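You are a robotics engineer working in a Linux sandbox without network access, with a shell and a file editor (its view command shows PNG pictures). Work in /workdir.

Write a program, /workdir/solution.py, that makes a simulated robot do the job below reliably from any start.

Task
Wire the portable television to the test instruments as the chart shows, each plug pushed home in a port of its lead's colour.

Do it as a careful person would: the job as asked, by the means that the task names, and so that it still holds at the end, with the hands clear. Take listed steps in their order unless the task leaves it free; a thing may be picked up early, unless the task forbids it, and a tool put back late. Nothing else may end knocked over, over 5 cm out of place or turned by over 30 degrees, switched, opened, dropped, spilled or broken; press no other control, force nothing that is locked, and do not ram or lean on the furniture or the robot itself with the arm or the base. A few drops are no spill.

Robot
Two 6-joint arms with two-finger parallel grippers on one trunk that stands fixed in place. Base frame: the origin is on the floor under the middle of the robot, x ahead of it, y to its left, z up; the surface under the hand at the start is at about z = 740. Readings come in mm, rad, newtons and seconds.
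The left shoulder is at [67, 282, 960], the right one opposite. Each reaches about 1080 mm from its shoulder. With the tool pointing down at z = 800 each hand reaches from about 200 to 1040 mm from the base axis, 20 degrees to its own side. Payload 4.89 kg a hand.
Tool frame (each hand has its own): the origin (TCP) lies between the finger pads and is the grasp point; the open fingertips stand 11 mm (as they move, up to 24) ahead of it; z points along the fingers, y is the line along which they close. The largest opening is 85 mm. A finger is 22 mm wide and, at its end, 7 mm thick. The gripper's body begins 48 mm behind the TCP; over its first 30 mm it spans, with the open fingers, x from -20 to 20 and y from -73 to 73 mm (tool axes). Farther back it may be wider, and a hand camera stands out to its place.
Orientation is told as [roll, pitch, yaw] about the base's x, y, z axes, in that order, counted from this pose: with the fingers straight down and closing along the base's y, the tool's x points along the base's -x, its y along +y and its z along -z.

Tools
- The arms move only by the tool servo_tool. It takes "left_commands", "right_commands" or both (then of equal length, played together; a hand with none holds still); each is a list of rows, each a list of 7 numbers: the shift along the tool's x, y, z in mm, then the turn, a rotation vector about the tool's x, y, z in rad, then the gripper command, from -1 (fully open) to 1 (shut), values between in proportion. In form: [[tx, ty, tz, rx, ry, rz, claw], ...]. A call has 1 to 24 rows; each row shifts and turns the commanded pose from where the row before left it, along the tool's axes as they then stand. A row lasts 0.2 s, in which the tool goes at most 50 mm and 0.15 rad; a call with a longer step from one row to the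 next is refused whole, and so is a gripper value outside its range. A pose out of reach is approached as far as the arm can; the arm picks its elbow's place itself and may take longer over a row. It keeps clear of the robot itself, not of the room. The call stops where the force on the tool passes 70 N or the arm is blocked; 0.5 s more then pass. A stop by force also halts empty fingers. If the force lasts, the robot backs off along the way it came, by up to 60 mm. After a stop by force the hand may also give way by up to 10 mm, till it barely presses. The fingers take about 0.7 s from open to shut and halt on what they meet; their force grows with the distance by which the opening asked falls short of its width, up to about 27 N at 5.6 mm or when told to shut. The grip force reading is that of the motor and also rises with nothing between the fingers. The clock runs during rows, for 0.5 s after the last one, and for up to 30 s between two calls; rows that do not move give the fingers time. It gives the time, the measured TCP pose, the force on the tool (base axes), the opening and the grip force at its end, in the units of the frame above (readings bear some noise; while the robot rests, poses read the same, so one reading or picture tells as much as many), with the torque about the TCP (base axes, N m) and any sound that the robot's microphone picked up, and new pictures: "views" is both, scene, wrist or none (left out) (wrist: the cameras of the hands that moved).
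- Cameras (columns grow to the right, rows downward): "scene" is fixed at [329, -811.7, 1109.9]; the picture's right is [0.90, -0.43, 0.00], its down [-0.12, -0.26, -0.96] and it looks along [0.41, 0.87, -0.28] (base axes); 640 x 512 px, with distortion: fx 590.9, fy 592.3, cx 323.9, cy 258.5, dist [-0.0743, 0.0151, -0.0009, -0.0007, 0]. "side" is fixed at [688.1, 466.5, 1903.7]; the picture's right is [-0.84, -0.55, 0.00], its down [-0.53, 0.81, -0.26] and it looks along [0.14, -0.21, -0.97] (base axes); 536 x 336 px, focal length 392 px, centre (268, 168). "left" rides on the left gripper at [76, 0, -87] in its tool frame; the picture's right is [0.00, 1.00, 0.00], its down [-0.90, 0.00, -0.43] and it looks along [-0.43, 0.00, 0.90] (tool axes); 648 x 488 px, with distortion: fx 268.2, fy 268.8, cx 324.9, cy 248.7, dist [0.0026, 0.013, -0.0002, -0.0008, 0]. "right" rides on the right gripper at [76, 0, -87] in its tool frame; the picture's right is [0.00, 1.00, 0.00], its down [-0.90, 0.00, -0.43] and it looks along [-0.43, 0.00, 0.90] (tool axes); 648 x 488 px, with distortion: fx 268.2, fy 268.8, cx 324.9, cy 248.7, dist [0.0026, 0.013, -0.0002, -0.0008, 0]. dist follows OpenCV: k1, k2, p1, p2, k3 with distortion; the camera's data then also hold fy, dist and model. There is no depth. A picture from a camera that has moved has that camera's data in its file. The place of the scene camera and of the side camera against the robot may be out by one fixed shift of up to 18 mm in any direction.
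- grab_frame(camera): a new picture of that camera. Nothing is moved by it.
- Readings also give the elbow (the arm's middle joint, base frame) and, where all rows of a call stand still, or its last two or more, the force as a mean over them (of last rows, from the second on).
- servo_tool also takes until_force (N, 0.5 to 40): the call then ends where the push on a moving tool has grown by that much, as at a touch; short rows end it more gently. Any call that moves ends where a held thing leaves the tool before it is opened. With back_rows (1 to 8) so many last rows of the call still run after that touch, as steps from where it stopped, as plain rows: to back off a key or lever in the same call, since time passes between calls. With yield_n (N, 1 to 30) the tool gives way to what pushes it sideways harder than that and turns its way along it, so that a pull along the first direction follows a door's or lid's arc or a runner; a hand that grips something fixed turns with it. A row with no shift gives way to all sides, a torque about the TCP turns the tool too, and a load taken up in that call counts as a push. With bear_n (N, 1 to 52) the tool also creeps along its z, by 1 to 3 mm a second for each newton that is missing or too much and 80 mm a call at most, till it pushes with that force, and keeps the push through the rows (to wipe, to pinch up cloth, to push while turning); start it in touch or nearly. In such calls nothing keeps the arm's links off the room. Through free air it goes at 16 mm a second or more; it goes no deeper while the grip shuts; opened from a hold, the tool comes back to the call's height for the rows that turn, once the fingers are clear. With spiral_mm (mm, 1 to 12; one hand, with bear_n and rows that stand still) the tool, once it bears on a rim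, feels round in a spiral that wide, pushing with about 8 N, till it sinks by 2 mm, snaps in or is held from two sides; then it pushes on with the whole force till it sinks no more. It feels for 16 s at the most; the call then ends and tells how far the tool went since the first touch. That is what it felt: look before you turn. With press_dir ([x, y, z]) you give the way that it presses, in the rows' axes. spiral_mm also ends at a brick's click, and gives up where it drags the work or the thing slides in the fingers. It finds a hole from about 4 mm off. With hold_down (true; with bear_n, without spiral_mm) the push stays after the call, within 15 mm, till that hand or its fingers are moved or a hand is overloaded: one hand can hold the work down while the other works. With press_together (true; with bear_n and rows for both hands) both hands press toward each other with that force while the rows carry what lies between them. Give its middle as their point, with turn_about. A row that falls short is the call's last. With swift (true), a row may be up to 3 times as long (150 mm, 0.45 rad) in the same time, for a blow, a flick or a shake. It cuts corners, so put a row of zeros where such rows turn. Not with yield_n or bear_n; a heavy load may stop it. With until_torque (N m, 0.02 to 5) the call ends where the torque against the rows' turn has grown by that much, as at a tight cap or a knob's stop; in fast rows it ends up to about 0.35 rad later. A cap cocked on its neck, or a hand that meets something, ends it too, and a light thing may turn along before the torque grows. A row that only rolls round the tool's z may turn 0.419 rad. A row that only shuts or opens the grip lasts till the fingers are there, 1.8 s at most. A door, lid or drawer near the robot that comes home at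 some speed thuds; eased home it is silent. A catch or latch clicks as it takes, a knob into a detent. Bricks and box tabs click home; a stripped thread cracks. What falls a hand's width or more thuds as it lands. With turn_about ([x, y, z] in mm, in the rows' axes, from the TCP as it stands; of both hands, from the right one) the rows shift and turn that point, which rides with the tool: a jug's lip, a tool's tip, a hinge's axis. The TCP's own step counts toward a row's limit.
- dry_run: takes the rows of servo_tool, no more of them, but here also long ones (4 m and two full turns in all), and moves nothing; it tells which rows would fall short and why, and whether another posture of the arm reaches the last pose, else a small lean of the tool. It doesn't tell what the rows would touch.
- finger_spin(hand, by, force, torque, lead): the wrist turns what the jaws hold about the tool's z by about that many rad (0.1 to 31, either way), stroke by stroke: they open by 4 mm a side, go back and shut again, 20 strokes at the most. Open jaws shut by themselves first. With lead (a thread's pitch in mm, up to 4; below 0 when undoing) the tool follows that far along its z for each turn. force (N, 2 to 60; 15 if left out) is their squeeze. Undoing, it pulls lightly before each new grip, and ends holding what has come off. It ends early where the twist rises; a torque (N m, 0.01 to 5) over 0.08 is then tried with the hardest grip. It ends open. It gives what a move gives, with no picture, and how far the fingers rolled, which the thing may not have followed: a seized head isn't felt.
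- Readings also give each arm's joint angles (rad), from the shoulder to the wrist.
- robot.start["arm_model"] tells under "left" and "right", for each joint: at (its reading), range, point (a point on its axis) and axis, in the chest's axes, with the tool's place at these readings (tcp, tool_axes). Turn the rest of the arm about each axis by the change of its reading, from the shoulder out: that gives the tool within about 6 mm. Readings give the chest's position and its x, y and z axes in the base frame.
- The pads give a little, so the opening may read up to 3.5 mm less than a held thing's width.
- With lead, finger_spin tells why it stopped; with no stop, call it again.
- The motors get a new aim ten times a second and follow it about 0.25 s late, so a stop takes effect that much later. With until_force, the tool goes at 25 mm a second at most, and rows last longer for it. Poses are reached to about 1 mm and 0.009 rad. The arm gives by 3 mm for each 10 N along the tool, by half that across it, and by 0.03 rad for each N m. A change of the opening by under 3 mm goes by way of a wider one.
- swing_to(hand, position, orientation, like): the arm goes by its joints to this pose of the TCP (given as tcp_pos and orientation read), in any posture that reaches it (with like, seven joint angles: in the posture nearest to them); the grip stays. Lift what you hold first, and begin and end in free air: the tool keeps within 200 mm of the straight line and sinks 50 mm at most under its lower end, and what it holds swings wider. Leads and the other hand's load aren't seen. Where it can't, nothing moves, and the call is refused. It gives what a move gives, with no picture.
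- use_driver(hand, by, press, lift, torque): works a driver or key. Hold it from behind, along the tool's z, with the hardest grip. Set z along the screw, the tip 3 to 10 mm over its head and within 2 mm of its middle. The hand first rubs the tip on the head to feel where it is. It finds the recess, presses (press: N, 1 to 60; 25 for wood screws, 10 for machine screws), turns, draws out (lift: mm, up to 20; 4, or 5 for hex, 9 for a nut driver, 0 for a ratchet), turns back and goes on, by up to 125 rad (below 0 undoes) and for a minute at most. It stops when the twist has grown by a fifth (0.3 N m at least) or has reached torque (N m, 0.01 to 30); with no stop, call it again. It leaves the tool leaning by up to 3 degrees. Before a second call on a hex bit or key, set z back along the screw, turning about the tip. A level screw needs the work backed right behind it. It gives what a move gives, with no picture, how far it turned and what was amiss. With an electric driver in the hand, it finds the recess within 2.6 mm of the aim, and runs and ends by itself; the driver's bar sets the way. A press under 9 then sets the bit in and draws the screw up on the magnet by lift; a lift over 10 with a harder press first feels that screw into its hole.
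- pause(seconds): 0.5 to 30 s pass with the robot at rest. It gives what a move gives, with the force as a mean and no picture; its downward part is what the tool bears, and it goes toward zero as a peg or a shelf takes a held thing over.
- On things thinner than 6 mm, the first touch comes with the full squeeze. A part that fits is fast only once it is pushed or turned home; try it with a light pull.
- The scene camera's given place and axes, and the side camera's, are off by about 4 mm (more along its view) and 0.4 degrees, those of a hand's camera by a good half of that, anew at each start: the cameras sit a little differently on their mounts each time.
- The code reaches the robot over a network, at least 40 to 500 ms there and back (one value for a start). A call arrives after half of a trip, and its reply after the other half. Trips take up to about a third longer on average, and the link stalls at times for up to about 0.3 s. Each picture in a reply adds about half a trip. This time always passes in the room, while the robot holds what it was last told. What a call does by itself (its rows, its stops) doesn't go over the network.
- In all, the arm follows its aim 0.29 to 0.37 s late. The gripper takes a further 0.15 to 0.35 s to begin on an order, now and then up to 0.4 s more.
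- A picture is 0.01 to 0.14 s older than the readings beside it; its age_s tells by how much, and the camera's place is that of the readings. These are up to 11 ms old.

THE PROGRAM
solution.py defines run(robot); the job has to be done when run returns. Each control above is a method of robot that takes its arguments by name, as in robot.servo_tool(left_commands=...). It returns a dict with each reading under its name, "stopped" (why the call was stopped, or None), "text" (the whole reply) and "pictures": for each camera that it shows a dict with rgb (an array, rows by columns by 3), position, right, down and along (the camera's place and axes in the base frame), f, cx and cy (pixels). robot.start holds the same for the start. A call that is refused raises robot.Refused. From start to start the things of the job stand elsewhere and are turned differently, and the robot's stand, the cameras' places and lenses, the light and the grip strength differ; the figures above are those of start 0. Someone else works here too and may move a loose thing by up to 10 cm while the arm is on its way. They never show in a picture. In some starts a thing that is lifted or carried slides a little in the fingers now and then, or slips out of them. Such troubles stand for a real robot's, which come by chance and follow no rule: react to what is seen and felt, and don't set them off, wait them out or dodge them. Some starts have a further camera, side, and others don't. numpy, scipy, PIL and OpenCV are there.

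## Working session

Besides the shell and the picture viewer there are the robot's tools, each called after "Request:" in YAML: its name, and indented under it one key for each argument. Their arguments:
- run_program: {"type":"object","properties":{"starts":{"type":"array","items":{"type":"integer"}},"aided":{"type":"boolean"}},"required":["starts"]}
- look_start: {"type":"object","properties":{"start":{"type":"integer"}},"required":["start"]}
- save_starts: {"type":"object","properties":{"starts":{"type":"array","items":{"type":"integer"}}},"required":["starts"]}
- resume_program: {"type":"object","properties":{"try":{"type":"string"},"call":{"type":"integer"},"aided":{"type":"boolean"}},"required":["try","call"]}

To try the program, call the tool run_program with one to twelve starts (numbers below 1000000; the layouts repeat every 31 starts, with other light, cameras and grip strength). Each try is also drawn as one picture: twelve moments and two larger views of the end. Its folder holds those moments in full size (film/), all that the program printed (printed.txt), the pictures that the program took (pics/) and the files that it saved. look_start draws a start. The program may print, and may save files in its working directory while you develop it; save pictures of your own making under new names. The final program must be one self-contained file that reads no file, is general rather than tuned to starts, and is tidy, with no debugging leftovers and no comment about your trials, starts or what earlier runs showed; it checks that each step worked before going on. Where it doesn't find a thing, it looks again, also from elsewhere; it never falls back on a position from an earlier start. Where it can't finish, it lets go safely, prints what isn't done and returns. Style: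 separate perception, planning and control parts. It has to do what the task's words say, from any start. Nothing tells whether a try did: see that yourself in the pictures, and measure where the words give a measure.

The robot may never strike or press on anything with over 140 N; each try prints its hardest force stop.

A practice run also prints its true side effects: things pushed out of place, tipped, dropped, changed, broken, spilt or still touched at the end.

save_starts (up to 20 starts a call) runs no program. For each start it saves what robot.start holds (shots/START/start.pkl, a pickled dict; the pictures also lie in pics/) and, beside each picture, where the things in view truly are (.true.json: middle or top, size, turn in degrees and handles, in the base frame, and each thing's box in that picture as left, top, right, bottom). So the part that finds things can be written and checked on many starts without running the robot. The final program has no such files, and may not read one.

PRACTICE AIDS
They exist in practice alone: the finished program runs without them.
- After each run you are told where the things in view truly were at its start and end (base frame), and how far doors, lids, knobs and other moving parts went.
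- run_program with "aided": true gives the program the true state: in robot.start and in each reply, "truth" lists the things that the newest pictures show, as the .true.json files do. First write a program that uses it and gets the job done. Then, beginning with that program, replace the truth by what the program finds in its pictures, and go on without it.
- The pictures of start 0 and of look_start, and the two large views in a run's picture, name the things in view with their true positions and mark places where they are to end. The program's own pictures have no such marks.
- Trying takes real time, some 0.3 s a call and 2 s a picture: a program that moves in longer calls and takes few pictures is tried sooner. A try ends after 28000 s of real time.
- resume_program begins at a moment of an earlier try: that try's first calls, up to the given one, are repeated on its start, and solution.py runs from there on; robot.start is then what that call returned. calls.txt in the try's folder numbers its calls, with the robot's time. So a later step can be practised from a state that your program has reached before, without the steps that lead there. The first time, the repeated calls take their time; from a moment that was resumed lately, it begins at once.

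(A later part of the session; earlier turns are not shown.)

View /workdir/v/a.png

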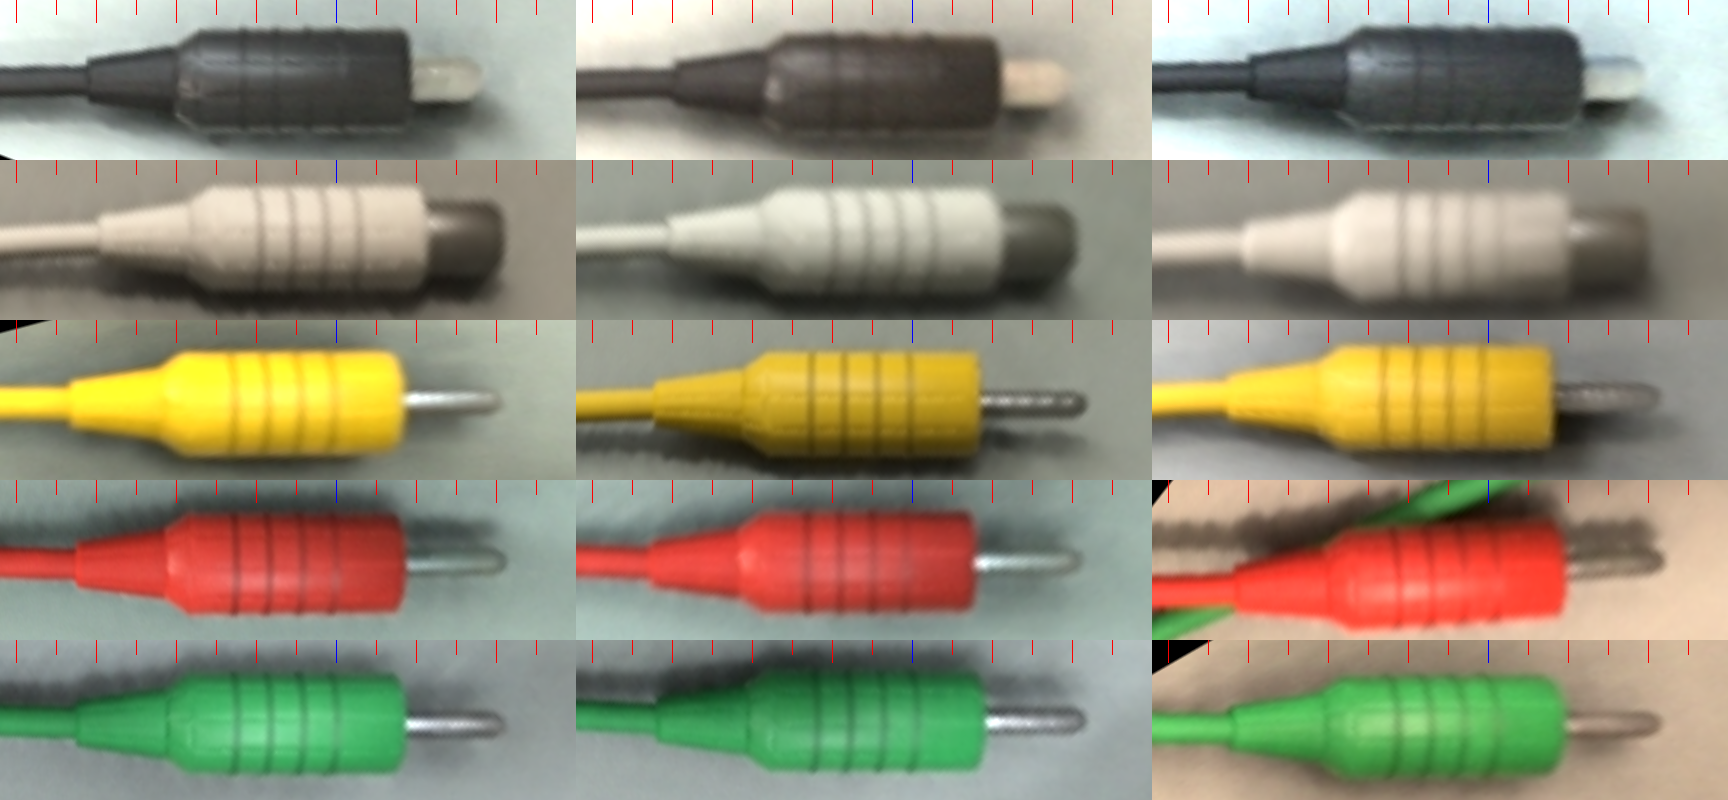

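```bash
cd /workdir && ls && wc -l src/*.py && cat src/a_head.py src/b_geom.py src/c_ports.py
```

```text
base.py
base2.py
d6.pkl
geo.py
lib.py
montage.py
pics
runs
shots
solution.py
src
start0
t1.py
t2.py
t3.py
t4.py
v
   29 src/a_head.py
   87 src/b_geom.py
  164 src/c_ports.py
  228 src/d_leads.py
  508 total
"""Wire the television to the test instruments: each lead joins the two ports of its colour.

Lengths are in mm and angles in rad, in the robot's base frame, unless a name says otherwise.
The parts: geometry, perception, planning, control, and the job that joins them.
"""
from dataclasses import dataclass, field

import cv2
import numpy as np
from scipy import ndimage, optimize
from scipy.spatial.transform import Rotation

# ----------------------------------------------------------------------------------------------
# What is known of the robot and of the things
# ----------------------------------------------------------------------------------------------
BENCH_Z = 740.0
PORT_HEIGHT = 36.0
PORT_RADIUS = 11.3
COLOURS = ("black", "white", "yellow", "red", "green", "blue", "orange")
HANDS = ("left", "right")
UP = np.array([0.0, 0.0, 1.0])
TOOL_DOWN = np.diag([-1.0, 1.0, -1.0])
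CAMERA_PLACE = np.array([76.0, 0.0, -87.0])
CAMERA_SIGHT = np.array([-0.43, 0.0, 0.903])
HUES_DEG = {"red": 0.0, "orange": 24.0, "yellow": 49.0, "green": 130.0, "blue": 220.0}
PIN_LENGTH = dict.fromkeys(COLOURS, 13.0) | {"black": 8.0, "white": 9.0}
PLUG_RADIUS = 6.5
# The plug's outline: distance behind the front of its body, and radius. The last bit is cable.
PLUG_OUTLINE = np.array([[0, 6.5], [26, 6.5], [30, 4.4], [30.01, 4.1], [42, 2.8], [42.01, 2], [47, 2]])


# ----------------------------------------------------------------------------------------------
# Geometry
# ----------------------------------------------------------------------------------------------
def heading(yaw):
    """The level unit vector that points this way."""
    return np.array([np.cos(yaw), np.sin(yaw), 0.0])


def beside(yaw):
    """The level unit vector to the left of this heading."""
    return np.array([-np.sin(yaw), np.cos(yaw), 0.0])


def wrap(angle):
    return (angle + np.pi) % (2 * np.pi) - np.pi


def turn(vector):
    return Rotation.from_rotvec(vector).as_matrix()


def tool_axes(lean, yaw=0.0, roll=0.0):
    """The tool's axes with the fingers leaning forward from straight down, facing this way."""
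    return turn(yaw * UP) @ turn([roll, 0, 0]) @ turn([0, -lean, 0]) @ TOOL_DOWN


class Camera:
    """One picture and the camera that took it. mount corrects how the camera sits on the hand."""

    def __init__(self, picture, hand=None, mount=None):
        self.rgb = picture["rgb"]
        self.hand = hand
        self.told_place = np.array(picture["position"], float)
        self.told_axes = np.array([picture["right"], picture["down"], picture["along"]], float)
        self.focal = np.array([picture["f"], picture.get("fy", picture["f"])], float)
        self.centre = np.array([picture["cx"], picture["cy"]], float)
        self.dist = np.array(picture.get("dist", np.zeros(5)), float)
        self.clear_rows = int(self.centre[1] + 0.05 * self.focal[1])
        self.set_mount(np.zeros(6) if mount is None else mount)

    def set_mount(self, mount):
        self.place = self.told_place + mount[:3] @ self.told_axes
        self.axes = turn(mount[3:]) @ self.told_axes

    def project(self, points):
        """Pixels of these points; those behind the camera land far outside the picture."""
        q = (np.asarray(points, float) - self.place) @ self.axes.T
        depth = np.maximum(q[..., 2], 1e-3)
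        x, y = np.clip(q[..., 0] / depth, -3, 3), np.clip(q[..., 1] / depth, -3, 3)
        k1, k2, p1, p2, k3 = self.dist
        r2 = x * x + y * y
        gain = 1 + r2 * (k1 + r2 * (k2 + r2 * k3))
        u = x * gain + 2 * p1 * x * y + p2 * (r2 + 2 * x * x)
        v = y * gain + 2 * p2 * x * y + p1 * (r2 + 2 * y * y)
        return np.stack([u, v], -1) * self.focal + self.centre

    def rays(self, pixels):
        """Unit directions through these pixels."""
        pixels = np.asarray(pixels, float)
        matrix = np.array([[self.focal[0], 0, self.centre[0]],
                           [0, self.focal[1], self.centre[1]], [0, 0, 1]])
        flat = cv2.undistortPoints(pixels.reshape(-1, 1, 2), matrix, self.dist).reshape(-1, 2)
        rays = np.c_[flat, np.ones(len(flat))] @ self.axes
        rays /= np.linalg.norm(rays, axis=1, keepdims=True)
        return rays.reshape(pixels.shape[:-1] + (3,))

    def sample(self, points, image=None):
        """The picture's values at a grid of points (rows by columns by 3)."""
        pixels = self.project(points).astype(np.float32)
        image = self.rgb.astype(np.float32) if image is None else image
        return cv2.remap(image, pixels[..., 0], pixels[..., 1], cv2.INTER_LINEAR)

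    def shows(self, points, margin=4):
        """Which points lie in the picture and clear of the gripper."""
        pixels = self.project(points)
        height, width = self.rgb.shape[:2]
        u, v = pixels[..., 0], pixels[..., 1]
        inside = (u > margin) & (u < width - margin) & (v > margin) & (v < height - margin)
        return inside & (v < self.clear_rows)


def grid(origin, across, down, columns, rows):
    """Points of a plane: origin + column * across + row * down."""
    return (np.asarray(origin, float) + np.asarray(columns, float)[None, :, None] * across
            + np.asarray(rows, float)[:, None, None] * down)


# ----------------------------------------------------------------------------------------------
# Perception: the ports
# ----------------------------------------------------------------------------------------------
@dataclass
class Port:
    centre: np.ndarray
    yaw: float = 0.0
    colour: str = None
    strength: float = 0.0


def ring_score(image, radius):
    """For each pixel, how fully edges run along a circle of this radius about it (0 to 1)."""
    image = cv2.GaussianBlur(np.sqrt(np.maximum(image, 0) + 8), (0, 0), 0.6)
    gx = cv2.Sobel(image, cv2.CV_32F, 1, 0) / 8
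    gy = cv2.Sobel(image, cv2.CV_32F, 0, 1) / 8
    xx, yy, xy = [cv2.GaussianBlur(p.sum(2), (0, 0), 0.8) for p in (gx * gx, gy * gy, gx * gy)]
    power = xx + yy + 0.012
    reach = int(radius + 3)
    y, x = np.mgrid[-reach:reach + 1, -reach:reach + 1]
    ring = np.exp(-0.5 * ((np.hypot(x, y) - radius) / 0.8) ** 2)
    ring /= ring.sum()
    twice = 2 * np.arctan2(y, x)
    return (cv2.filter2D((xx - yy) / power, -1, ring * np.cos(twice))
            + cv2.filter2D(2 * xy / power, -1, ring * np.sin(twice)))


def spot_ports(cameras):
    """Rough places of the round ports on the upright panels that face the robot."""
    xs, ys = np.arange(720.0, 1060.0, 2.0), np.arange(-650.0, 650.0)
    heights = np.arange(15.0, -16.0, -1.0)
    total, count = np.zeros((2, len(xs), len(ys)))
    for camera in cameras:
        image = camera.rgb.astype(np.float32)
        for row, x in enumerate(xs):
            points = grid([x, 0, BENCH_Z + PORT_HEIGHT], beside(0), UP, ys, heights)
            sight = points[15] - camera.place
            seen = camera.shows(points[3]) & camera.shows(points[-4])
            seen &= np.abs(sight[:, 1]) < 0.8 * sight[:, 0]
            if seen.any():
                first, last = np.flatnonzero(seen)[[0, -1]] + [-15, 16]
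                span = slice(max(first, 0), last)
                score = ring_score(camera.sample(points[:, span], image), PORT_RADIUS)
                score = ndimage.maximum_filter1d(score[13:18].max(0), 5)
                total[row, span] += score * seen[span]
                count[row] += seen
    score = ndimage.gaussian_filter(total / np.maximum(count, 1), 1.0)
    peaks = (score == ndimage.maximum_filter(score, (25, 41))) & (score > 0.55)
    return [Port(np.array([xs[i], ys[j], BENCH_Z + PORT_HEIGHT]), strength=score[i, j])
            for i, j in zip(*np.nonzero(peaks))]


@dataclass
class Sighting:
    """A port in one picture: its centre, and the ends of two half axes of its disc, in pixels."""
    camera: Camera
    pixel: np.ndarray
    outline: np.ndarray
    inside: np.ndarray
    around: np.ndarray
    roundness: float


def sight_port(camera, port, search=6.0):
    """Finds the port near where it is expected and fits its outline. None if it doesn't show."""
    side = beside(port.yaw)
    sight = port.centre - camera.place
    distance = np.linalg.norm(sight)
    rim = port.centre + 13 * np.array([side, -side, UP, -UP])
    if sight @ heading(port.yaw) < 0.5 * distance or distance > 380 or not camera.shows(rim).all():
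        return None
    image = camera.rgb.astype(np.float32)
    steps = np.arange(-np.ceil(search) - 15, np.ceil(search) + 16)
    score = ring_score(camera.sample(grid(port.centre, side, UP, steps, steps), image), PORT_RADIUS)
    score[np.hypot(steps[:, None], steps[None]) > search] = 0
    row, column = np.unravel_index(score.argmax(), score.shape)
    if score[row, column] < 0.3:
        return None

    angles = np.linspace(0, 2 * np.pi, 72, endpoint=False)
    radii = np.arange(8.0, 13.01, 0.25)
    circle = np.stack([np.cos(angles), np.sin(angles)], 1)
    terms = np.c_[circle, np.cos(2 * angles), np.sin(2 * angles)]
    fit = np.array([steps[column], steps[row], 0.0, 0.0])
    image = np.sqrt(image + 8)

    def disc(radii):
        stretch = np.eye(2) + np.array([[fit[2], fit[3]], [fit[3], -fit[2]]]) / PORT_RADIUS
        flat = fit[:2] + radii[None, :, None] * (circle @ stretch)[:, None, :]
        return port.centre + flat[..., :1] * side + flat[..., 1:] * UP

    for _ in range(8):
        polar = camera.sample(disc(radii), image)
        profile = np.median(polar, axis=0)
        slope = np.gradient(profile, radii, axis=0)
        slope -= slope.mean(0)
        error = polar - profile
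        error -= error.mean(1, keepdims=True)
        shift = -(error * slope).sum((1, 2)) / max((slope ** 2).sum(), 1e-9)
        weight = np.ones(len(angles))
        for _ in range(4):
            step = np.linalg.lstsq(terms * weight[:, None], shift * weight, rcond=None)[0]
            weight = 1 / np.sqrt(1 + ((shift - terms @ step) / 0.15) ** 2)
        fit += np.clip(step, -0.8, 0.8)
    polar = polar - polar.mean(1, keepdims=True)
    profile = polar.mean(0)
    likeness = (polar * profile).sum((1, 2)) / np.sqrt(
        (polar ** 2).sum((1, 2)) * (profile ** 2).sum() + 1e-9)
    roundness = float(np.mean(likeness > 0.7))
    if roundness < 0.7 or np.abs(fit[2:]).max() > 2.5:
        return None
    centre = port.centre + fit[0] * side + fit[1] * UP
    outline = camera.project(disc(np.array([PORT_RADIUS]))[::6, 0])
    inside = np.median(camera.sample(disc(np.array([7.0, 8.0, 9.0]))).reshape(-1, 3), axis=0)
    around = np.median(camera.sample(disc(np.array([14.0, 15.0]))).reshape(-1, 3), axis=0)
    return Sighting(camera, camera.project(centre), outline, inside, around, roundness)


def adjust(ports, sightings, mounts=None):
    """Moves the ports, and the cameras' mounts if given, to agree with the sightings.

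    sightings holds one list for each port. Returns the misfit in pixels.
    """
    hands = list(mounts or ())
    cameras = {s.camera for seen in sightings for s in seen}
    start = np.concatenate([p.centre for p in ports] + [mounts[h] for h in hands])
    looseness = np.array([3.0, 3.0, 3.0, 0.005, 0.005, 0.005])

    def unpack(values):
        for k, hand in enumerate(hands):
            mounts[hand] = values[3 * len(ports) + 6 * k:][:6].copy()
        for camera in cameras:
            if camera.hand in hands:
                camera.set_mount(mounts[camera.hand])
        for k, port in enumerate(ports):
            port.centre = values[3 * k:3 * k + 3].copy()

    def misfit(values):
        unpack(values)
        parts = [s.camera.project(p.centre) - s.pixel for p, seen in zip(ports, sightings) for s in seen]
        parts.append(0.02 * (values - start)[:3 * len(ports)])
        parts.append([0.7 * (p.centre[2] - BENCH_Z - PORT_HEIGHT) for p in ports])
        return np.concatenate(parts + [0.3 * mounts[h] / looseness for h in hands])

    scale = np.concatenate([np.ones(3 * len(ports))] + [looseness / 3 for _ in hands])
    result = optimize.least_squares(misfit, start, loss="soft_l1", f_scale=0.5, x_scale=scale)
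    errors = misfit(result.x)[:2 * sum(map(len, sightings))]
    return float(np.sqrt(np.mean(errors ** 2)))


def facing_of(port, sightings):
    """The heading into the panel for which the port's outline is roundest in all sightings."""
    yaws = np.radians(np.arange(-30, 30.1, 0.25))
    normals = np.stack([heading(y) for y in yaws])
    cost = np.zeros(len(yaws))
    for s in sightings:
        centre_ray, rays = s.camera.rays(s.pixel), s.camera.rays(s.outline)
        centre = centre_ray * np.linalg.norm(port.centre - s.camera.place)
        points = rays[None] * ((normals @ centre)[:, None] / (normals @ rays.T))[..., None]
        radii = np.linalg.norm(points - centre, axis=2)
        cost += np.log(1 + (radii.std(1) / radii.mean(1) / 0.015) ** 2)
    return float(yaws[cost.argmin()])
```

```bash
cd /workdir && cat src/d_leads.py lib.py base2.py t2.py t3.py montage.py
```

```text
# ----------------------------------------------------------------------------------------------
# Perception: the leads
# ----------------------------------------------------------------------------------------------
def ramp(value, low, high):
    return np.clip((value - low) / (high - low), 0, 1)


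def saturation_and_hue(ratio):
    hsv = cv2.cvtColor(np.ascontiguousarray(ratio, np.float32).reshape(-1, 1, 3), cv2.COLOR_RGB2HSV)
    hsv = hsv.reshape(ratio.shape)
    return hsv[..., 1], hsv[..., 0]


def nearest_hue(hue):
    """Index into HUES_DEG of the nearest hue."""
    known = np.array(list(HUES_DEG.values()), np.float32)
    return np.abs((hue[..., None] - known + 180) % 360 - 180).argmin(-1)


def panel_line(ports, y):
    """How far ahead the instruments' panels stand at this y."""
    places = np.array(sorted((p.centre[1], p.centre[0]) for p in ports))
    return np.interp(y, places[:, 0], places[:, 1])


class BenchView:
    """A picture of the bench, split into one map for each lead's colour (0 to 1)."""

    def __init__(self, camera, ports):
        self.camera = camera
        image = camera.rgb.astype(np.float32) + 8
        height, width = image.shape[:2]
        pixels = grid([0, 0], np.array([1, 0]), np.array([0, 1]),
                      np.arange(1.5, width, 4), np.arange(1.5, height, 4))
        rays = camera.rays(pixels)
        reach = (camera.place[2] - BENCH_Z) / np.maximum(-rays[..., 2], 0.05)
        spots = camera.place + rays * reach[..., None]
        room = cv2.resize((panel_line(ports, spots[..., 1]) - spots[..., 0]).astype(np.float32),
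                          (width, height))
        self.on_bench = (room > 5) & (np.arange(height)[:, None] < camera.clear_rows)
        scale = camera.focal[0] / np.median(reach[:camera.clear_rows // 4])
        self.bench = self._bench_colour(image, self.on_bench, scale)
        ratio = image / self.bench
        saturation, hue = saturation_and_hue(cv2.GaussianBlur(ratio, (0, 0), 0.5))
        light = np.log(ratio.mean(2))
        coloured = ramp(saturation, 0.14, 0.56)
        kind = nearest_hue(hue)
        self.maps = {name: coloured * (kind == k) for k, name in enumerate(HUES_DEG)}
        grey = 1 - ramp(saturation, 0.2, 0.35)
        self.maps["white"] = grey * ramp(light, 0.04, 0.28)
        self.maps["black"] = grey * ramp(-light, 0.35, 0.85)
        self.maps = {name: m.astype(np.float32) for name, m in self.maps.items()}

    @staticmethod
    def _bench_colour(image, on_bench, scale):
        """The colour that the bare bench has at each pixel, shadows included."""
        size = (image.shape[1] // 4, image.shape[0] // 4)
        small = cv2.resize(image, size, interpolation=cv2.INTER_AREA)
        usable = cv2.resize(on_bench.astype(np.float32), size, interpolation=cv2.INTER_AREA) > 0.99
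        bench = np.median(small[usable] if usable.any() else small.reshape(-1, 3), axis=0)
        plain = usable * (1 - ramp(saturation_and_hue(small / bench)[0], 0.15, 0.3))
        plain = np.maximum(plain, 1e-4).astype(np.float32)
        weight = plain
        for blur, tolerance in ((30, 0.4), (16, 0.2), (11, 0.12), (8, 0.08), (7, 0.08)):
            sigma = max(blur * scale / 4, 1.0)
            bench = (cv2.GaussianBlur(small * weight[..., None], (0, 0), sigma)
                     / cv2.GaussianBlur(weight, (0, 0), sigma)[..., None])
            off = np.abs(np.log(small / bench)).max(2)
            weight = plain / (1 + (off / tolerance) ** 4)
        return cv2.resize(bench, image.shape[1::-1])

    def lookup(self, points, colours=COLOURS):
        """The maps of these colours at a grid of points, and which of the points show."""
        pixels = self.camera.project(points).astype(np.float32)
        u, v = pixels[..., 0], pixels[..., 1]
        seen = cv2.remap(self.on_bench.astype(np.uint8), u, v, cv2.INTER_NEAREST) > 0
        return np.stack([cv2.remap(self.maps[c], u, v, cv2.INTER_LINEAR) for c in colours]), seen


@dataclass
class Plug:
    """A plug: the middle of its body's front, where the pin starts, and the way the pin points."""
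    colour: str
    front: np.ndarray
    yaw: float
    score: float = 0.0

    def at(self, behind):
        """The point on the axis that lies so far behind the front."""
        return self.front - behind * heading(self.yaw)


def plug_template(along, across):
    """Weights that sum to 1 over a plug and to -1 over the band round it. along counts backward."""
    radius = np.interp(along, *PLUG_OUTLINE.T)
    outside = np.maximum(np.abs(across) - radius, -along)
    in_reach = along < PLUG_OUTLINE[-1, 0]
    inner = ramp(-outside, -0.5, 1.0) * in_reach
    band = ramp(outside, 0.5, 2.0) * ramp(-outside, -6.0, -4.5) * in_reach
    return inner / inner.sum() - band / band.sum()


def top_view(views, xs, ys, z):
    """The colours' maps on a level grid (rows by x), averaged over the views, and their weight."""
    points = grid([0, 0, z], beside(0), heading(0), ys, xs)
    total = np.zeros((len(COLOURS), len(xs), len(ys)), np.float32)
    weights = np.zeros((len(xs), len(ys)), np.float32)
    for view in views:
        maps, seen = view.lookup(points)
        sight = view.camera.place - points
        weight = seen * (sight[..., 2] / np.linalg.norm(sight, axis=2)) ** 4
        weight = np.where(weight > 0.1, weight, 0).astype(np.float32)
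        total += maps * weight
        weights += weight
    return total / np.maximum(weights, 1e-6), weights


def spot_plugs(views, colours=COLOURS):
    """The plugs that lie on the bench in these views, best first."""
    places = np.array([v.camera.place for v in views])
    xs = np.arange(places[:, 0].min() - 120, places[:, 0].max() + 260, 1.5)
    ys = np.arange(places[:, 1].min() - 260, places[:, 1].max() + 260, 1.5)
    z = BENCH_Z + PLUG_RADIUS
    maps, weights = top_view(views, xs, ys, z)
    yaws = np.radians(np.arange(-180, 180, 7.5))
    middle, half = 14.0, 25
    dx, dy = 1.5 * np.mgrid[-half:half + 1, -half:half + 1]
    templates = np.stack([plug_template(middle - dx * np.cos(a) - dy * np.sin(a),
                                        dy * np.cos(a) - dx * np.sin(a)) for a in yaws])
    templates = templates.reshape(len(yaws), -1).astype(np.float32)
    plugs = []
    for colour in colours:
        own = maps[COLOURS.index(colour)]
        thick = ndimage.gaussian_filter(own, 2.5)
        rows, columns = np.nonzero((thick > 0.5) & (thick > 0.85 * ndimage.maximum_filter(thick, 7)))
        if len(rows) == 0:
            continue
        windows = np.lib.stride_tricks.sliding_window_view(np.pad(own, half), dx.shape)
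        scores = np.concatenate([windows[rows[k:k + 2000], columns[k:k + 2000]].reshape(-1, dx.size)
                                 @ templates.T for k in range(0, len(rows), 2000)])
        best = scores.max(1)
        for _ in range(5):
            k = best.argmax()
            if best[k] < 0.35:
                break
            yaw = yaws[scores[k].argmax()]
            front = np.array([xs[rows[k]], ys[columns[k]], z]) + middle * heading(yaw)
            plugs.append(Plug(colour, front, yaw, float(best[k])))
            offsets = 1.5 * np.c_[rows - rows[k], columns - columns[k]]
            best[(np.abs(offsets @ heading(yaw)[:2] + 4) < 24) & (np.abs(offsets @ beside(yaw)[:2]) < 9)] = 0
    return sorted(plugs, key=lambda p: -p.score)


class Silhouette:
    """Scores poses of a plug by the evidence that its silhouette covers in one picture."""
    ZOOM = 3

    def __init__(self, camera, evidence, near):
        self.camera = camera
        reach = 50 * camera.focal[0] / max((near - camera.place) @ camera.axes[2], 60.0)
        size = int(2 * reach * self.ZOOM)
        self.corner = camera.project(near) - reach
        shift = np.float32([[1 / self.ZOOM, 0, self.corner[0]], [0, 1 / self.ZOOM, self.corner[1]]])
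        self.evidence = cv2.warpAffine(evidence, shift, (size, size),
                                       flags=cv2.INTER_LINEAR | cv2.WARP_INVERSE_MAP)
        self.mask = np.zeros((size, size), np.uint8)
        self.pixel_area = (100 / size) ** 2
        angles = np.linspace(0, 2 * np.pi, 20, endpoint=False)
        self.circle = np.stack([np.cos(angles), np.sin(angles)], 1)

    def draw(self, front, axis):
        side = np.cross(UP, axis)
        side /= np.linalg.norm(side)
        ring = self.circle @ np.array([side, np.cross(axis, side)])
        rings = front - PLUG_OUTLINE[:, :1, None] * axis + PLUG_OUTLINE[:, 1:, None] * ring
        pixels = np.clip((self.camera.project(rings) - self.corner) * self.ZOOM, -2e4, 2e4)
        pixels = np.round(pixels * 16).astype(np.int32)
        self.mask[:] = 0
        for part in (pixels[:3], pixels[3:5], pixels[5:]):
            cv2.fillConvexPoly(self.mask, cv2.convexHull(part.reshape(-1, 2)), 1, shift=4)
        return self.mask

    def score(self, front, axis):
        """Evidence times area, in square mm."""
        mask = self.draw(front, axis)
        return cv2.mean(self.evidence, mask)[0] * cv2.countNonZero(mask) * self.pixel_area


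def climb(score, steps, rounds=4):
    """Pattern search from zero, along the given steps and their halves."""
    steps = np.asarray(steps, float)
    best = np.zeros(steps.shape[1])
    top = score(best)
    for _ in range(rounds):
        for _ in range(8):
            before = top
            for step in np.r_[steps, -steps]:
                value = score(best + step)
                if value > top:
                    best, top = best + step, value
            if top == before:
                break
        steps = steps / 2
    return best, top


def fit_plug(views, plug):
    """The lying plug's pose, refined in these views. Its score is the share of it that shows."""
    shapes = []
    for view in views:
        if view.camera.shows(np.array([plug.at(0), plug.at(30)])).all():
            own = view.maps[plug.colour]
            others = sum(m for colour, m in view.maps.items() if colour not in (plug.colour, "black"))
            evidence = (2 * own - 1) * (1 - 0.8 * np.minimum(others, 1)) * view.on_bench
            shapes.append(Silhouette(view.camera, evidence.astype(np.float32), plug.at(20)))
    if not shapes:
        return Plug(plug.colour, plug.front, plug.yaw, 0.0)

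    def pose(change):
        middle = plug.at(18) + change[0] * heading(plug.yaw) + change[1] * beside(plug.yaw)
        axis = heading(plug.yaw + change[2])
        return middle + 18 * axis, axis

    change, total = climb(lambda c: sum(s.score(*pose(c)) for s in shapes), np.diag([2.0, 1.6, 0.08]))
    area = sum(s.draw(*pose(change)).sum() * s.pixel_area for s in shapes)
    return Plug(plug.colour, pose(change)[0], wrap(plug.yaw + change[2]), total / max(area, 1.0))
import pickle,time,sys,glob,json,os
for f in sorted(glob.glob('/workdir/src/[a-z]_*.py')): exec(compile(open(f).read(),f,'exec'))
np.set_printoptions(precision=2,suppress=True,linewidth=200)
from montage import montage
PAL=dict(black=(40,40,40),white=(255,255,255),yellow=(0,220,255),red=(0,0,230),green=(0,180,0),blue=(255,80,0),orange=(0,130,255))
def paint(maps):
    out=np.zeros(maps[0].shape+(3,),np.float32)+np.array([150,130,140])
    for m,c in zip(maps,COLOURS): out=out*(1-m[...,None])+m[...,None]*np.array(PAL[c])
    return out.astype(np.uint8)
import pickle,time
def fmt(v,n=1): return '['+' '.join(f'{x:.{n}f}' for x in v)+']'
class Bot:
    def __init__(s,robot):
        s.r=robot; s.last=robot.start; s.claw={'left':-1,'right':-1}; s.log=[]; s.f=open('log.txt','w')
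        s.cmd={h:s.pose(h) for h in HANDS}; s.n=0
    def pose(s,h): return np.array(s.last[h+'_tcp_pos'],float), Rotation.from_euler('xyz',s.last[h+'_orientation']).as_matrix()@TOOL_DOWN
    def say(s,*a): print(*a,file=s.f,flush=True)
    def rows(s,h,p,R,claw=None,step=40,rstep=0.13):
        p0,R0_=s.cmd[h]
        if claw is not None: s.claw[h]=claw
        rv=Rotation.from_matrix(R0_.T@R).as_rotvec()
        n=max(1,int(np.ceil(max(np.linalg.norm(p-p0)/step,np.linalg.norm(rv)/rstep))))
        out=[];Rc=R0_
        for i in range(n):
            out.append([*(Rc.T@(p-p0)/n),*(rv/n),s.claw[h]]); Rc=Rc@turn(rv/n)
        s.cmd[h]=(np.array(p,float),R)
        return [[float(x) for x in r] for r in out]
    def call(s,h,rows,tag='',**kw):
        kw.setdefault('views','none')
        s.last=L=s.r.servo_tool(**{h+'_commands':rows},**kw); s.n+=1
        p,R=s.pose(h)
        s.say(s.n,tag,h[0],'t',L['time_s'],fmt(p),'e',fmt(p-s.cmd[h][0]),fmt(1000*Rotation.from_matrix(R@s.cmd[h][1].T).as_rotvec(),0),'F',fmt(L[h+'_ft_force']),'o',L[h+'_opening'],L[h+'_grip_force'],L['stopped'] or '',
          [l for l in L['text'].split('\n') if not l.startswith(('left_','right_','time_s','chest','left joints','right joints'))] or '',
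          [(t['name'][:3],t['centre'],t['yaw'],t['tilt']) for t in L.get('truth',[]) if t['name']==getattr(s,'watch',None)] or '')
        s.log.append(dict(L,tag=tag))
        return L
    def move(s,h,p,R,claw=None,step=40,still=0,**kw):
        rows=s.rows(h,np.array(p,float),R,claw,step)+[[0,0,0,0,0,0,s.claw[h]]]*still
        while len(rows)>24:
            s.call(h,rows[:24]); rows=rows[24:]
        return s.call(h,rows,**kw)
    def hold(s,h,n=2,claw=None,**kw):
        if claw is not None: s.claw[h]=claw
        return s.call(h,[[0,0,0,0,0,0,s.claw[h]]]*n,**kw)
    def save(s): pickle.dump(s.log,open('log.pkl','wb'))
def claw_for(mm): return 1-2*mm/85.
from lib import *
D={}
for d in sorted(glob.glob('runs/006*')):
    L=pickle.load(open(d+'/log.pkl','rb'))
    C=[(r['tag'],Camera(p,h),r['truth']) for r in L for h,p in r['pictures'].items()]
    t=time.time()
    ports=spot_ports([c for g,c,_ in C if g=='scan']); ports.sort(key=lambda p:p.centre[1]); n0=len(ports)
    cams=[c for g,c,_ in C if g in('scan','cal')]
    mounts={h:np.zeros(6) for h in HANDS}
    for it,search in enumerate((8,3)):
        S=[[x for x in (sight_port(c,p,search) for c in cams) if x] for p in ports]
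        ports=[p for p,x in zip(ports,S) if len(x)>1]; S=[x for x in S if len(x)>1]
        e=adjust(ports,S,mounts)
        for p,x in zip(ports,S): p.yaw=facing_of(p,x)
    for g,c,_ in C: c.set_mount(mounts[c.hand])
    print(d,n0,len(ports),'%.2f'%e,[np.r_[m[:3],m[3:]*1000].round(1) for h,m in mounts.items()],'%.1f'%(time.time()-t))
    print('   ',' '.join('%.1f/%.0f/%.0f(%d)'%(*p.centre[:2],np.degrees(p.yaw),len(x)) for p,x in zip(ports,S)))
    D[d]=(C,ports,S,mounts)
pickle.dump(D,open('d6.pkl','wb'))
from lib import *
D=pickle.load(open('d6.pkl','rb')); ims=[]; E=[]
for d,(C,ports,S,mounts) in D.items():
    truth=[t for t in C[0][2] if 'plug' in t['name']]
    truth={(t['name'],tuple(t['centre'])):t for _,_,T in C for t in T if 'plug' in t['name']}.values()
    for h in HANDS:
        t0=time.time()
        V=[BenchView(c,ports) for g,c,_ in C if g=='bench' and c.hand==h]
        V2=[BenchView(c,ports) for g,c,_ in C if g=='look' and c.hand==h]
        t1=time.time();P=spot_plugs(V);t2=time.time()
        F=[fit_plug(V,p) for p in P];t3=time.time()
        print(d[9:],h,' '.join(f'{p.colour[:3]}{p.score:.2f}/{f.score:.2f}' for p,f in zip(P,F)))
        maps,w=top_view(V,np.arange(640,900,1.),np.arange(-500,200,1.)+(400 if h=='left' else 0),746.5)
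        im=paint(maps); im[w==0]=0
        for f in F:
            a,b=[(int(q[1]+500-(400 if h=='left' else 0)),int(q[0]-640)) for q in (f.at(30),f.at(-13))]
            cv2.arrowedLine(im,a,b,(255,0,255),1)
            if f.score<0.3: continue
            c=f.at((30-PIN_LENGTH[f.colour])/2)
            for t in truth:
                if t['name'].startswith(f.colour) and np.linalg.norm(c-t['centre'])<15:
                    g=fit_plug(V2[:1],f) ; g2=fit_plug(V2[1:],f); g=max(g,g2,key=lambda x:x.score)
                    row=[COLOURS.index(f.colour)]
                    for q in (f,g):
                        e=q.at((30-PIN_LENGTH[f.colour])/2)-t['centre']
                        row+=[e@heading(f.yaw),e@beside(f.yaw),(np.degrees(q.yaw)-t['yaw']+180)%180-90,q.score]
                    E.append(row)
        ims.append(im)
print(t1-t0,t2-t1,t3-t2)
E=np.array(E)
for k in range(5):
    e=E[E[:,0]==k][:,1:]; print(COLOURS[k],len(e),e.mean(0),e.std(0),np.abs(e).max(0))
montage(ims[:12],2,'v/a.png',1)
import sys,cv2,numpy as np
def montage(files,cols,out,scale=1.0,labels=None):
    ims=[cv2.imread(f) if isinstance(f,str) else f for f in files]
    ims=[cv2.resize(i,None,fx=scale,fy=scale,interpolation=cv2.INTER_AREA if scale<1 else cv2.INTER_CUBIC) for i in ims]
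    h=max(i.shape[0] for i in ims); w=max(i.shape[1] for i in ims)
    rows=(len(ims)+cols-1)//cols
    M=np.zeros((rows*h,cols*w,3),np.uint8)
    for k,i in enumerate(ims):
        r,c=divmod(k,cols); M[r*h:r*h+i.shape[0],c*w:c*w+i.shape[1]]=i
        if labels: cv2.putText(M,str(labels[k]),(c*w+3,r*h+16),0,0.5,(0,0,0),3);cv2.putText(M,str(labels[k]),(c*w+3,r*h+16),0,0.5,(0,255,255),1)
    cv2.imwrite(out,M)
if __name__=='__main__':
    out,cols,scale=sys.argv[1],int(sys.argv[2]),float(sys.argv[3])
    montage(sys.argv[4:],cols,out,scale,[f[-28:] for f in sys.argv[4:]])
```

View /workdir/start0/pics/000_scene.png

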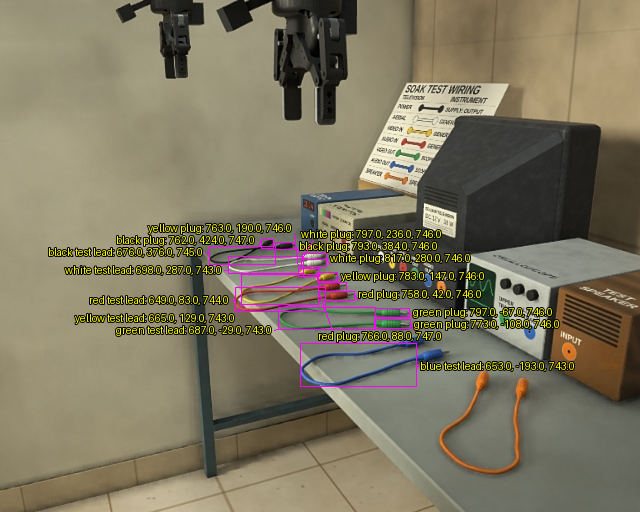

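```bash
cd /workdir && cat solution.py | tail -80; ls runs; ls runs/005_start0 runs/005_start0/pics | head -60; cat t4.py
```

```text
        """The picture's values at a grid of points (rows by columns by 3)."""
        pixels = self.project(points).astype(np.float32)
        image = self.rgb.astype(np.float32) if image is None else image
        return cv2.remap(image, pixels[..., 0], pixels[..., 1], cv2.INTER_LINEAR)

    def shows(self, points, margin=4):
        """Which points lie in the picture and clear of the open gripper."""
        pixels = self.project(points)
        height, width = self.rgb.shape[:2]
        u, v = pixels[..., 0], pixels[..., 1]
        inside = (u > margin) & (u < width - margin) & (v > margin) & (v < height - margin)
        x, y = np.moveaxis((pixels - self.centre) / self.focal, -1, 0)
        return inside & ((y < 0.10) | ((np.abs(x) < 0.26) & (y < 0.55)))


def grid(origin, across, down, columns, rows):
    """Points of a plane: origin + column * across + row * down."""
    return (np.asarray(origin, float) + np.asarray(columns, float)[None, :, None] * across
            + np.asarray(rows, float)[:, None, None] * down)
import pickle,time
def fmt(v,n=1): return '['+' '.join(f'{x:.{n}f}' for x in v)+']'
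class Bot:
    def __init__(s,robot):
        s.r=robot; s.last=robot.start; s.claw={'left':-1,'right':-1}; s.log=[]; s.f=open('log.txt','w')
        s.cmd={h:s.pose(h) for h in HANDS}; s.n=0
    def pose(s,h): return np.array(s.last[h+'_tcp_pos'],float), Rotation.from_euler('xyz',s.last[h+'_orientation']).as_matrix()@TOOL_DOWN
    def say(s,*a): print(*a,file=s.f,flush=True)
    def rows(s,h,p,R,claw=None,step=40,rstep=0.13):
        p0,R0_=s.cmd[h]
        if claw is not None: s.claw[h]=claw
        rv=Rotation.from_matrix(R0_.T@R).as_rotvec()
        n=max(1,int(np.ceil(max(np.linalg.norm(p-p0)/step,np.linalg.norm(rv)/rstep))))
        out=[];Rc=R0_
        for i in range(n):
            out.append([*(Rc.T@(p-p0)/n),*(rv/n),s.claw[h]]); Rc=Rc@turn(rv/n)
        s.cmd[h]=(np.array(p,float),R)
        return [[float(x) for x in r] for r in out]
    def call(s,h,rows,tag='',**kw):
        kw.setdefault('views','none')
        s.last=L=s.r.servo_tool(**{h+'_commands':rows},**kw); s.n+=1
        p,R=s.pose(h)
        s.say(s.n,tag,h[0],'t',L['time_s'],fmt(p),'e',fmt(p-s.cmd[h][0]),fmt(1000*Rotation.from_matrix(R@s.cmd[h][1].T).as_rotvec(),0),'F',fmt(L[h+'_ft_force']),'o',L[h+'_opening'],L[h+'_grip_force'],L['stopped'] or '',
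          [l for l in L['text'].split('\n') if not l.startswith(('left_','right_','time_s','chest','left joints','right joints'))] or '',
          [(t['name'][:3],t['centre'],t['yaw'],t['tilt']) for t in L.get('truth',[]) if t['name']==getattr(s,'watch',None)] or '')
        s.log.append(dict(L,tag=tag))
        return L
    def move(s,h,p,R,claw=None,step=40,still=0,**kw):
        rows=s.rows(h,np.array(p,float),R,claw,step)+[[0,0,0,0,0,0,s.claw[h]]]*still
        while len(rows)>24:
            s.call(h,rows[:24]); rows=rows[24:]
        return s.call(h,rows,**kw)
    def hold(s,h,n=2,claw=None,**kw):
        if claw is not None: s.claw[h]=claw
        return s.call(h,[[0,0,0,0,0,0,s.claw[h]]]*n,**kw)
    def save(s): pickle.dump(s.log,open('log.pkl','wb'))
def claw_for(mm): return 1-2*mm/85.
def view(b,h,target,dist,lean,yaw=0,roll=0,tag=''):
    R=tool_axes(*np.radians([lean,yaw,roll]))
    d=R@turn([0,0.07,0])@CAMERA_SIGHT
    b.move(h,np.array(target)-d*dist-R@CAMERA_PLACE,R,claw=claw_for(26),still=1,views='wrist',tag=tag)
def cam(b,h,place,lean,tag=''):
    R=tool_axes(np.radians(lean))
    b.move(h,np.array(place)-R@CAMERA_PLACE,R,claw=claw_for(26),still=1,views='wrist',tag=tag)
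def run(robot):
    b=Bot(robot)
    b.move('left',[500,400,1020],tool_axes(0))
    for h,s in (('right',-1),('left',1)):
        y0=30
        for d in (350,200,50): view(b,h,[885,y0+s*d,776],270,32,tag='scan')
        view(b,h,[885,y0+s*50,776],230,30,-s*35,tag='cal')
        view(b,h,[885,y0+s*300,776],230,30,-s*35,tag='cal')
        view(b,h,[885,y0+s*360,776],230,30,s*30,tag='cal')
        view(b,h,[885,y0+s*120,776],230,30,s*35,tag='cal')
        cam(b,h,[740,y0+s*80,990],0,tag='bench')
        cam(b,h,[690,y0+s*190,960],15,tag='bench')
        cam(b,h,[740,y0+s*300,990],0,tag='bench')
        b.move(h,[810,y0+s*(360 if s>0 else 200),817],tool_axes(np.radians(20)),still=1,views='wrist',tag='look')
        b.move(h,[800,y0+s*(230 if s>0 else 100),817],tool_axes(np.radians(20)),still=1,views='wrist',tag='look')
        if s<0: b.move(h,[500,s*400,1020],tool_axes(0))
    b.save()
002_start0
003_start0
003_start10
003_start4
004_start0
005_start0
006_start1
006_start12
006_start15
006_start2
006_start4
006_start6
006_start8
006_start9
runs/005_start0:
calls.txt
film
film.png
log.pkl
log.txt
pics
printed.txt
solution.py

runs/005_start0/pics:
000_left.json
000_left.png
000_right.json
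000_right.png
000_scene.json
000_scene.png
000_side.json
000_side.png
001_right.json
001_right.png
003_right.json
003_right.png
005_right.json
005_right.png
006_right.json
006_right.png
008_right.json
008_right.png
041_right.json
041_right.png
045_right.json
045_right.png
049_right.json
049_right.png
052_left.json
052_left.png
054_left.json
054_left.png
056_left.json
056_left.png
057_left.json
057_left.png
059_left.json
059_left.png
092_left.json
092_left.png
095_left.json
095_left.png
099_left.json
099_left.png
100_left.json
100_left.png
103_left.json
103_left.png
104_left.json
104_left.png
105_left.json
105_left.png
108_left.json
from lib import *
D=pickle.load(open('d6.pkl','rb')); ims=[]
for d,(C,ports,S,mounts) in list(D.items())[:]:
    truth={(t['name'],tuple(t['centre'])):t for _,_,T in C for t in T if 'plug' in t['name']}.values()
    for t in truth:
        c=np.array(t['centre']);c[2]=746.5; yaw=np.radians((t['yaw']+180)%180-90)
        best=None
        for g,cam,_ in C:
            s=c-cam.place; dist=np.linalg.norm(s)
            q=abs(s@heading(yaw))/dist
            if cam.shows(np.array([c+40*heading(yaw),c-45*heading(yaw)])).all() and q<0.3 and dist<260:
                if best is None or dist<best[0]: best=(dist,cam)
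        if best:
            cam=best[1]; s=c-cam.place; side=np.cross(heading(yaw),s); side/=np.linalg.norm(side)
            im=cam.sample(grid(c,heading(yaw),side,np.arange(-42,30,1/8),np.arange(-10,10,1/8)))
            ims.append((t['name'],best[0],im))
out=[]
for n in ('black','white','yellow','red','green'):
    L=sorted([i for i in ims if i[0].startswith(n)],key=lambda i:i[1])[:3]
    for i in L:
        im=np.clip(i[2]*(140/np.median(i[2])),0,255).astype(np.uint8)[...,::-1].copy()
        for x in range(-40,30,5):
            cv2.line(im,((x+42)*8,0),((x+42)*8,14 if x%10 else 22),(0,0,255) if x else (255,0,0),1)
        out.append(im)
montage(out,3,'v/a.png',1)
```

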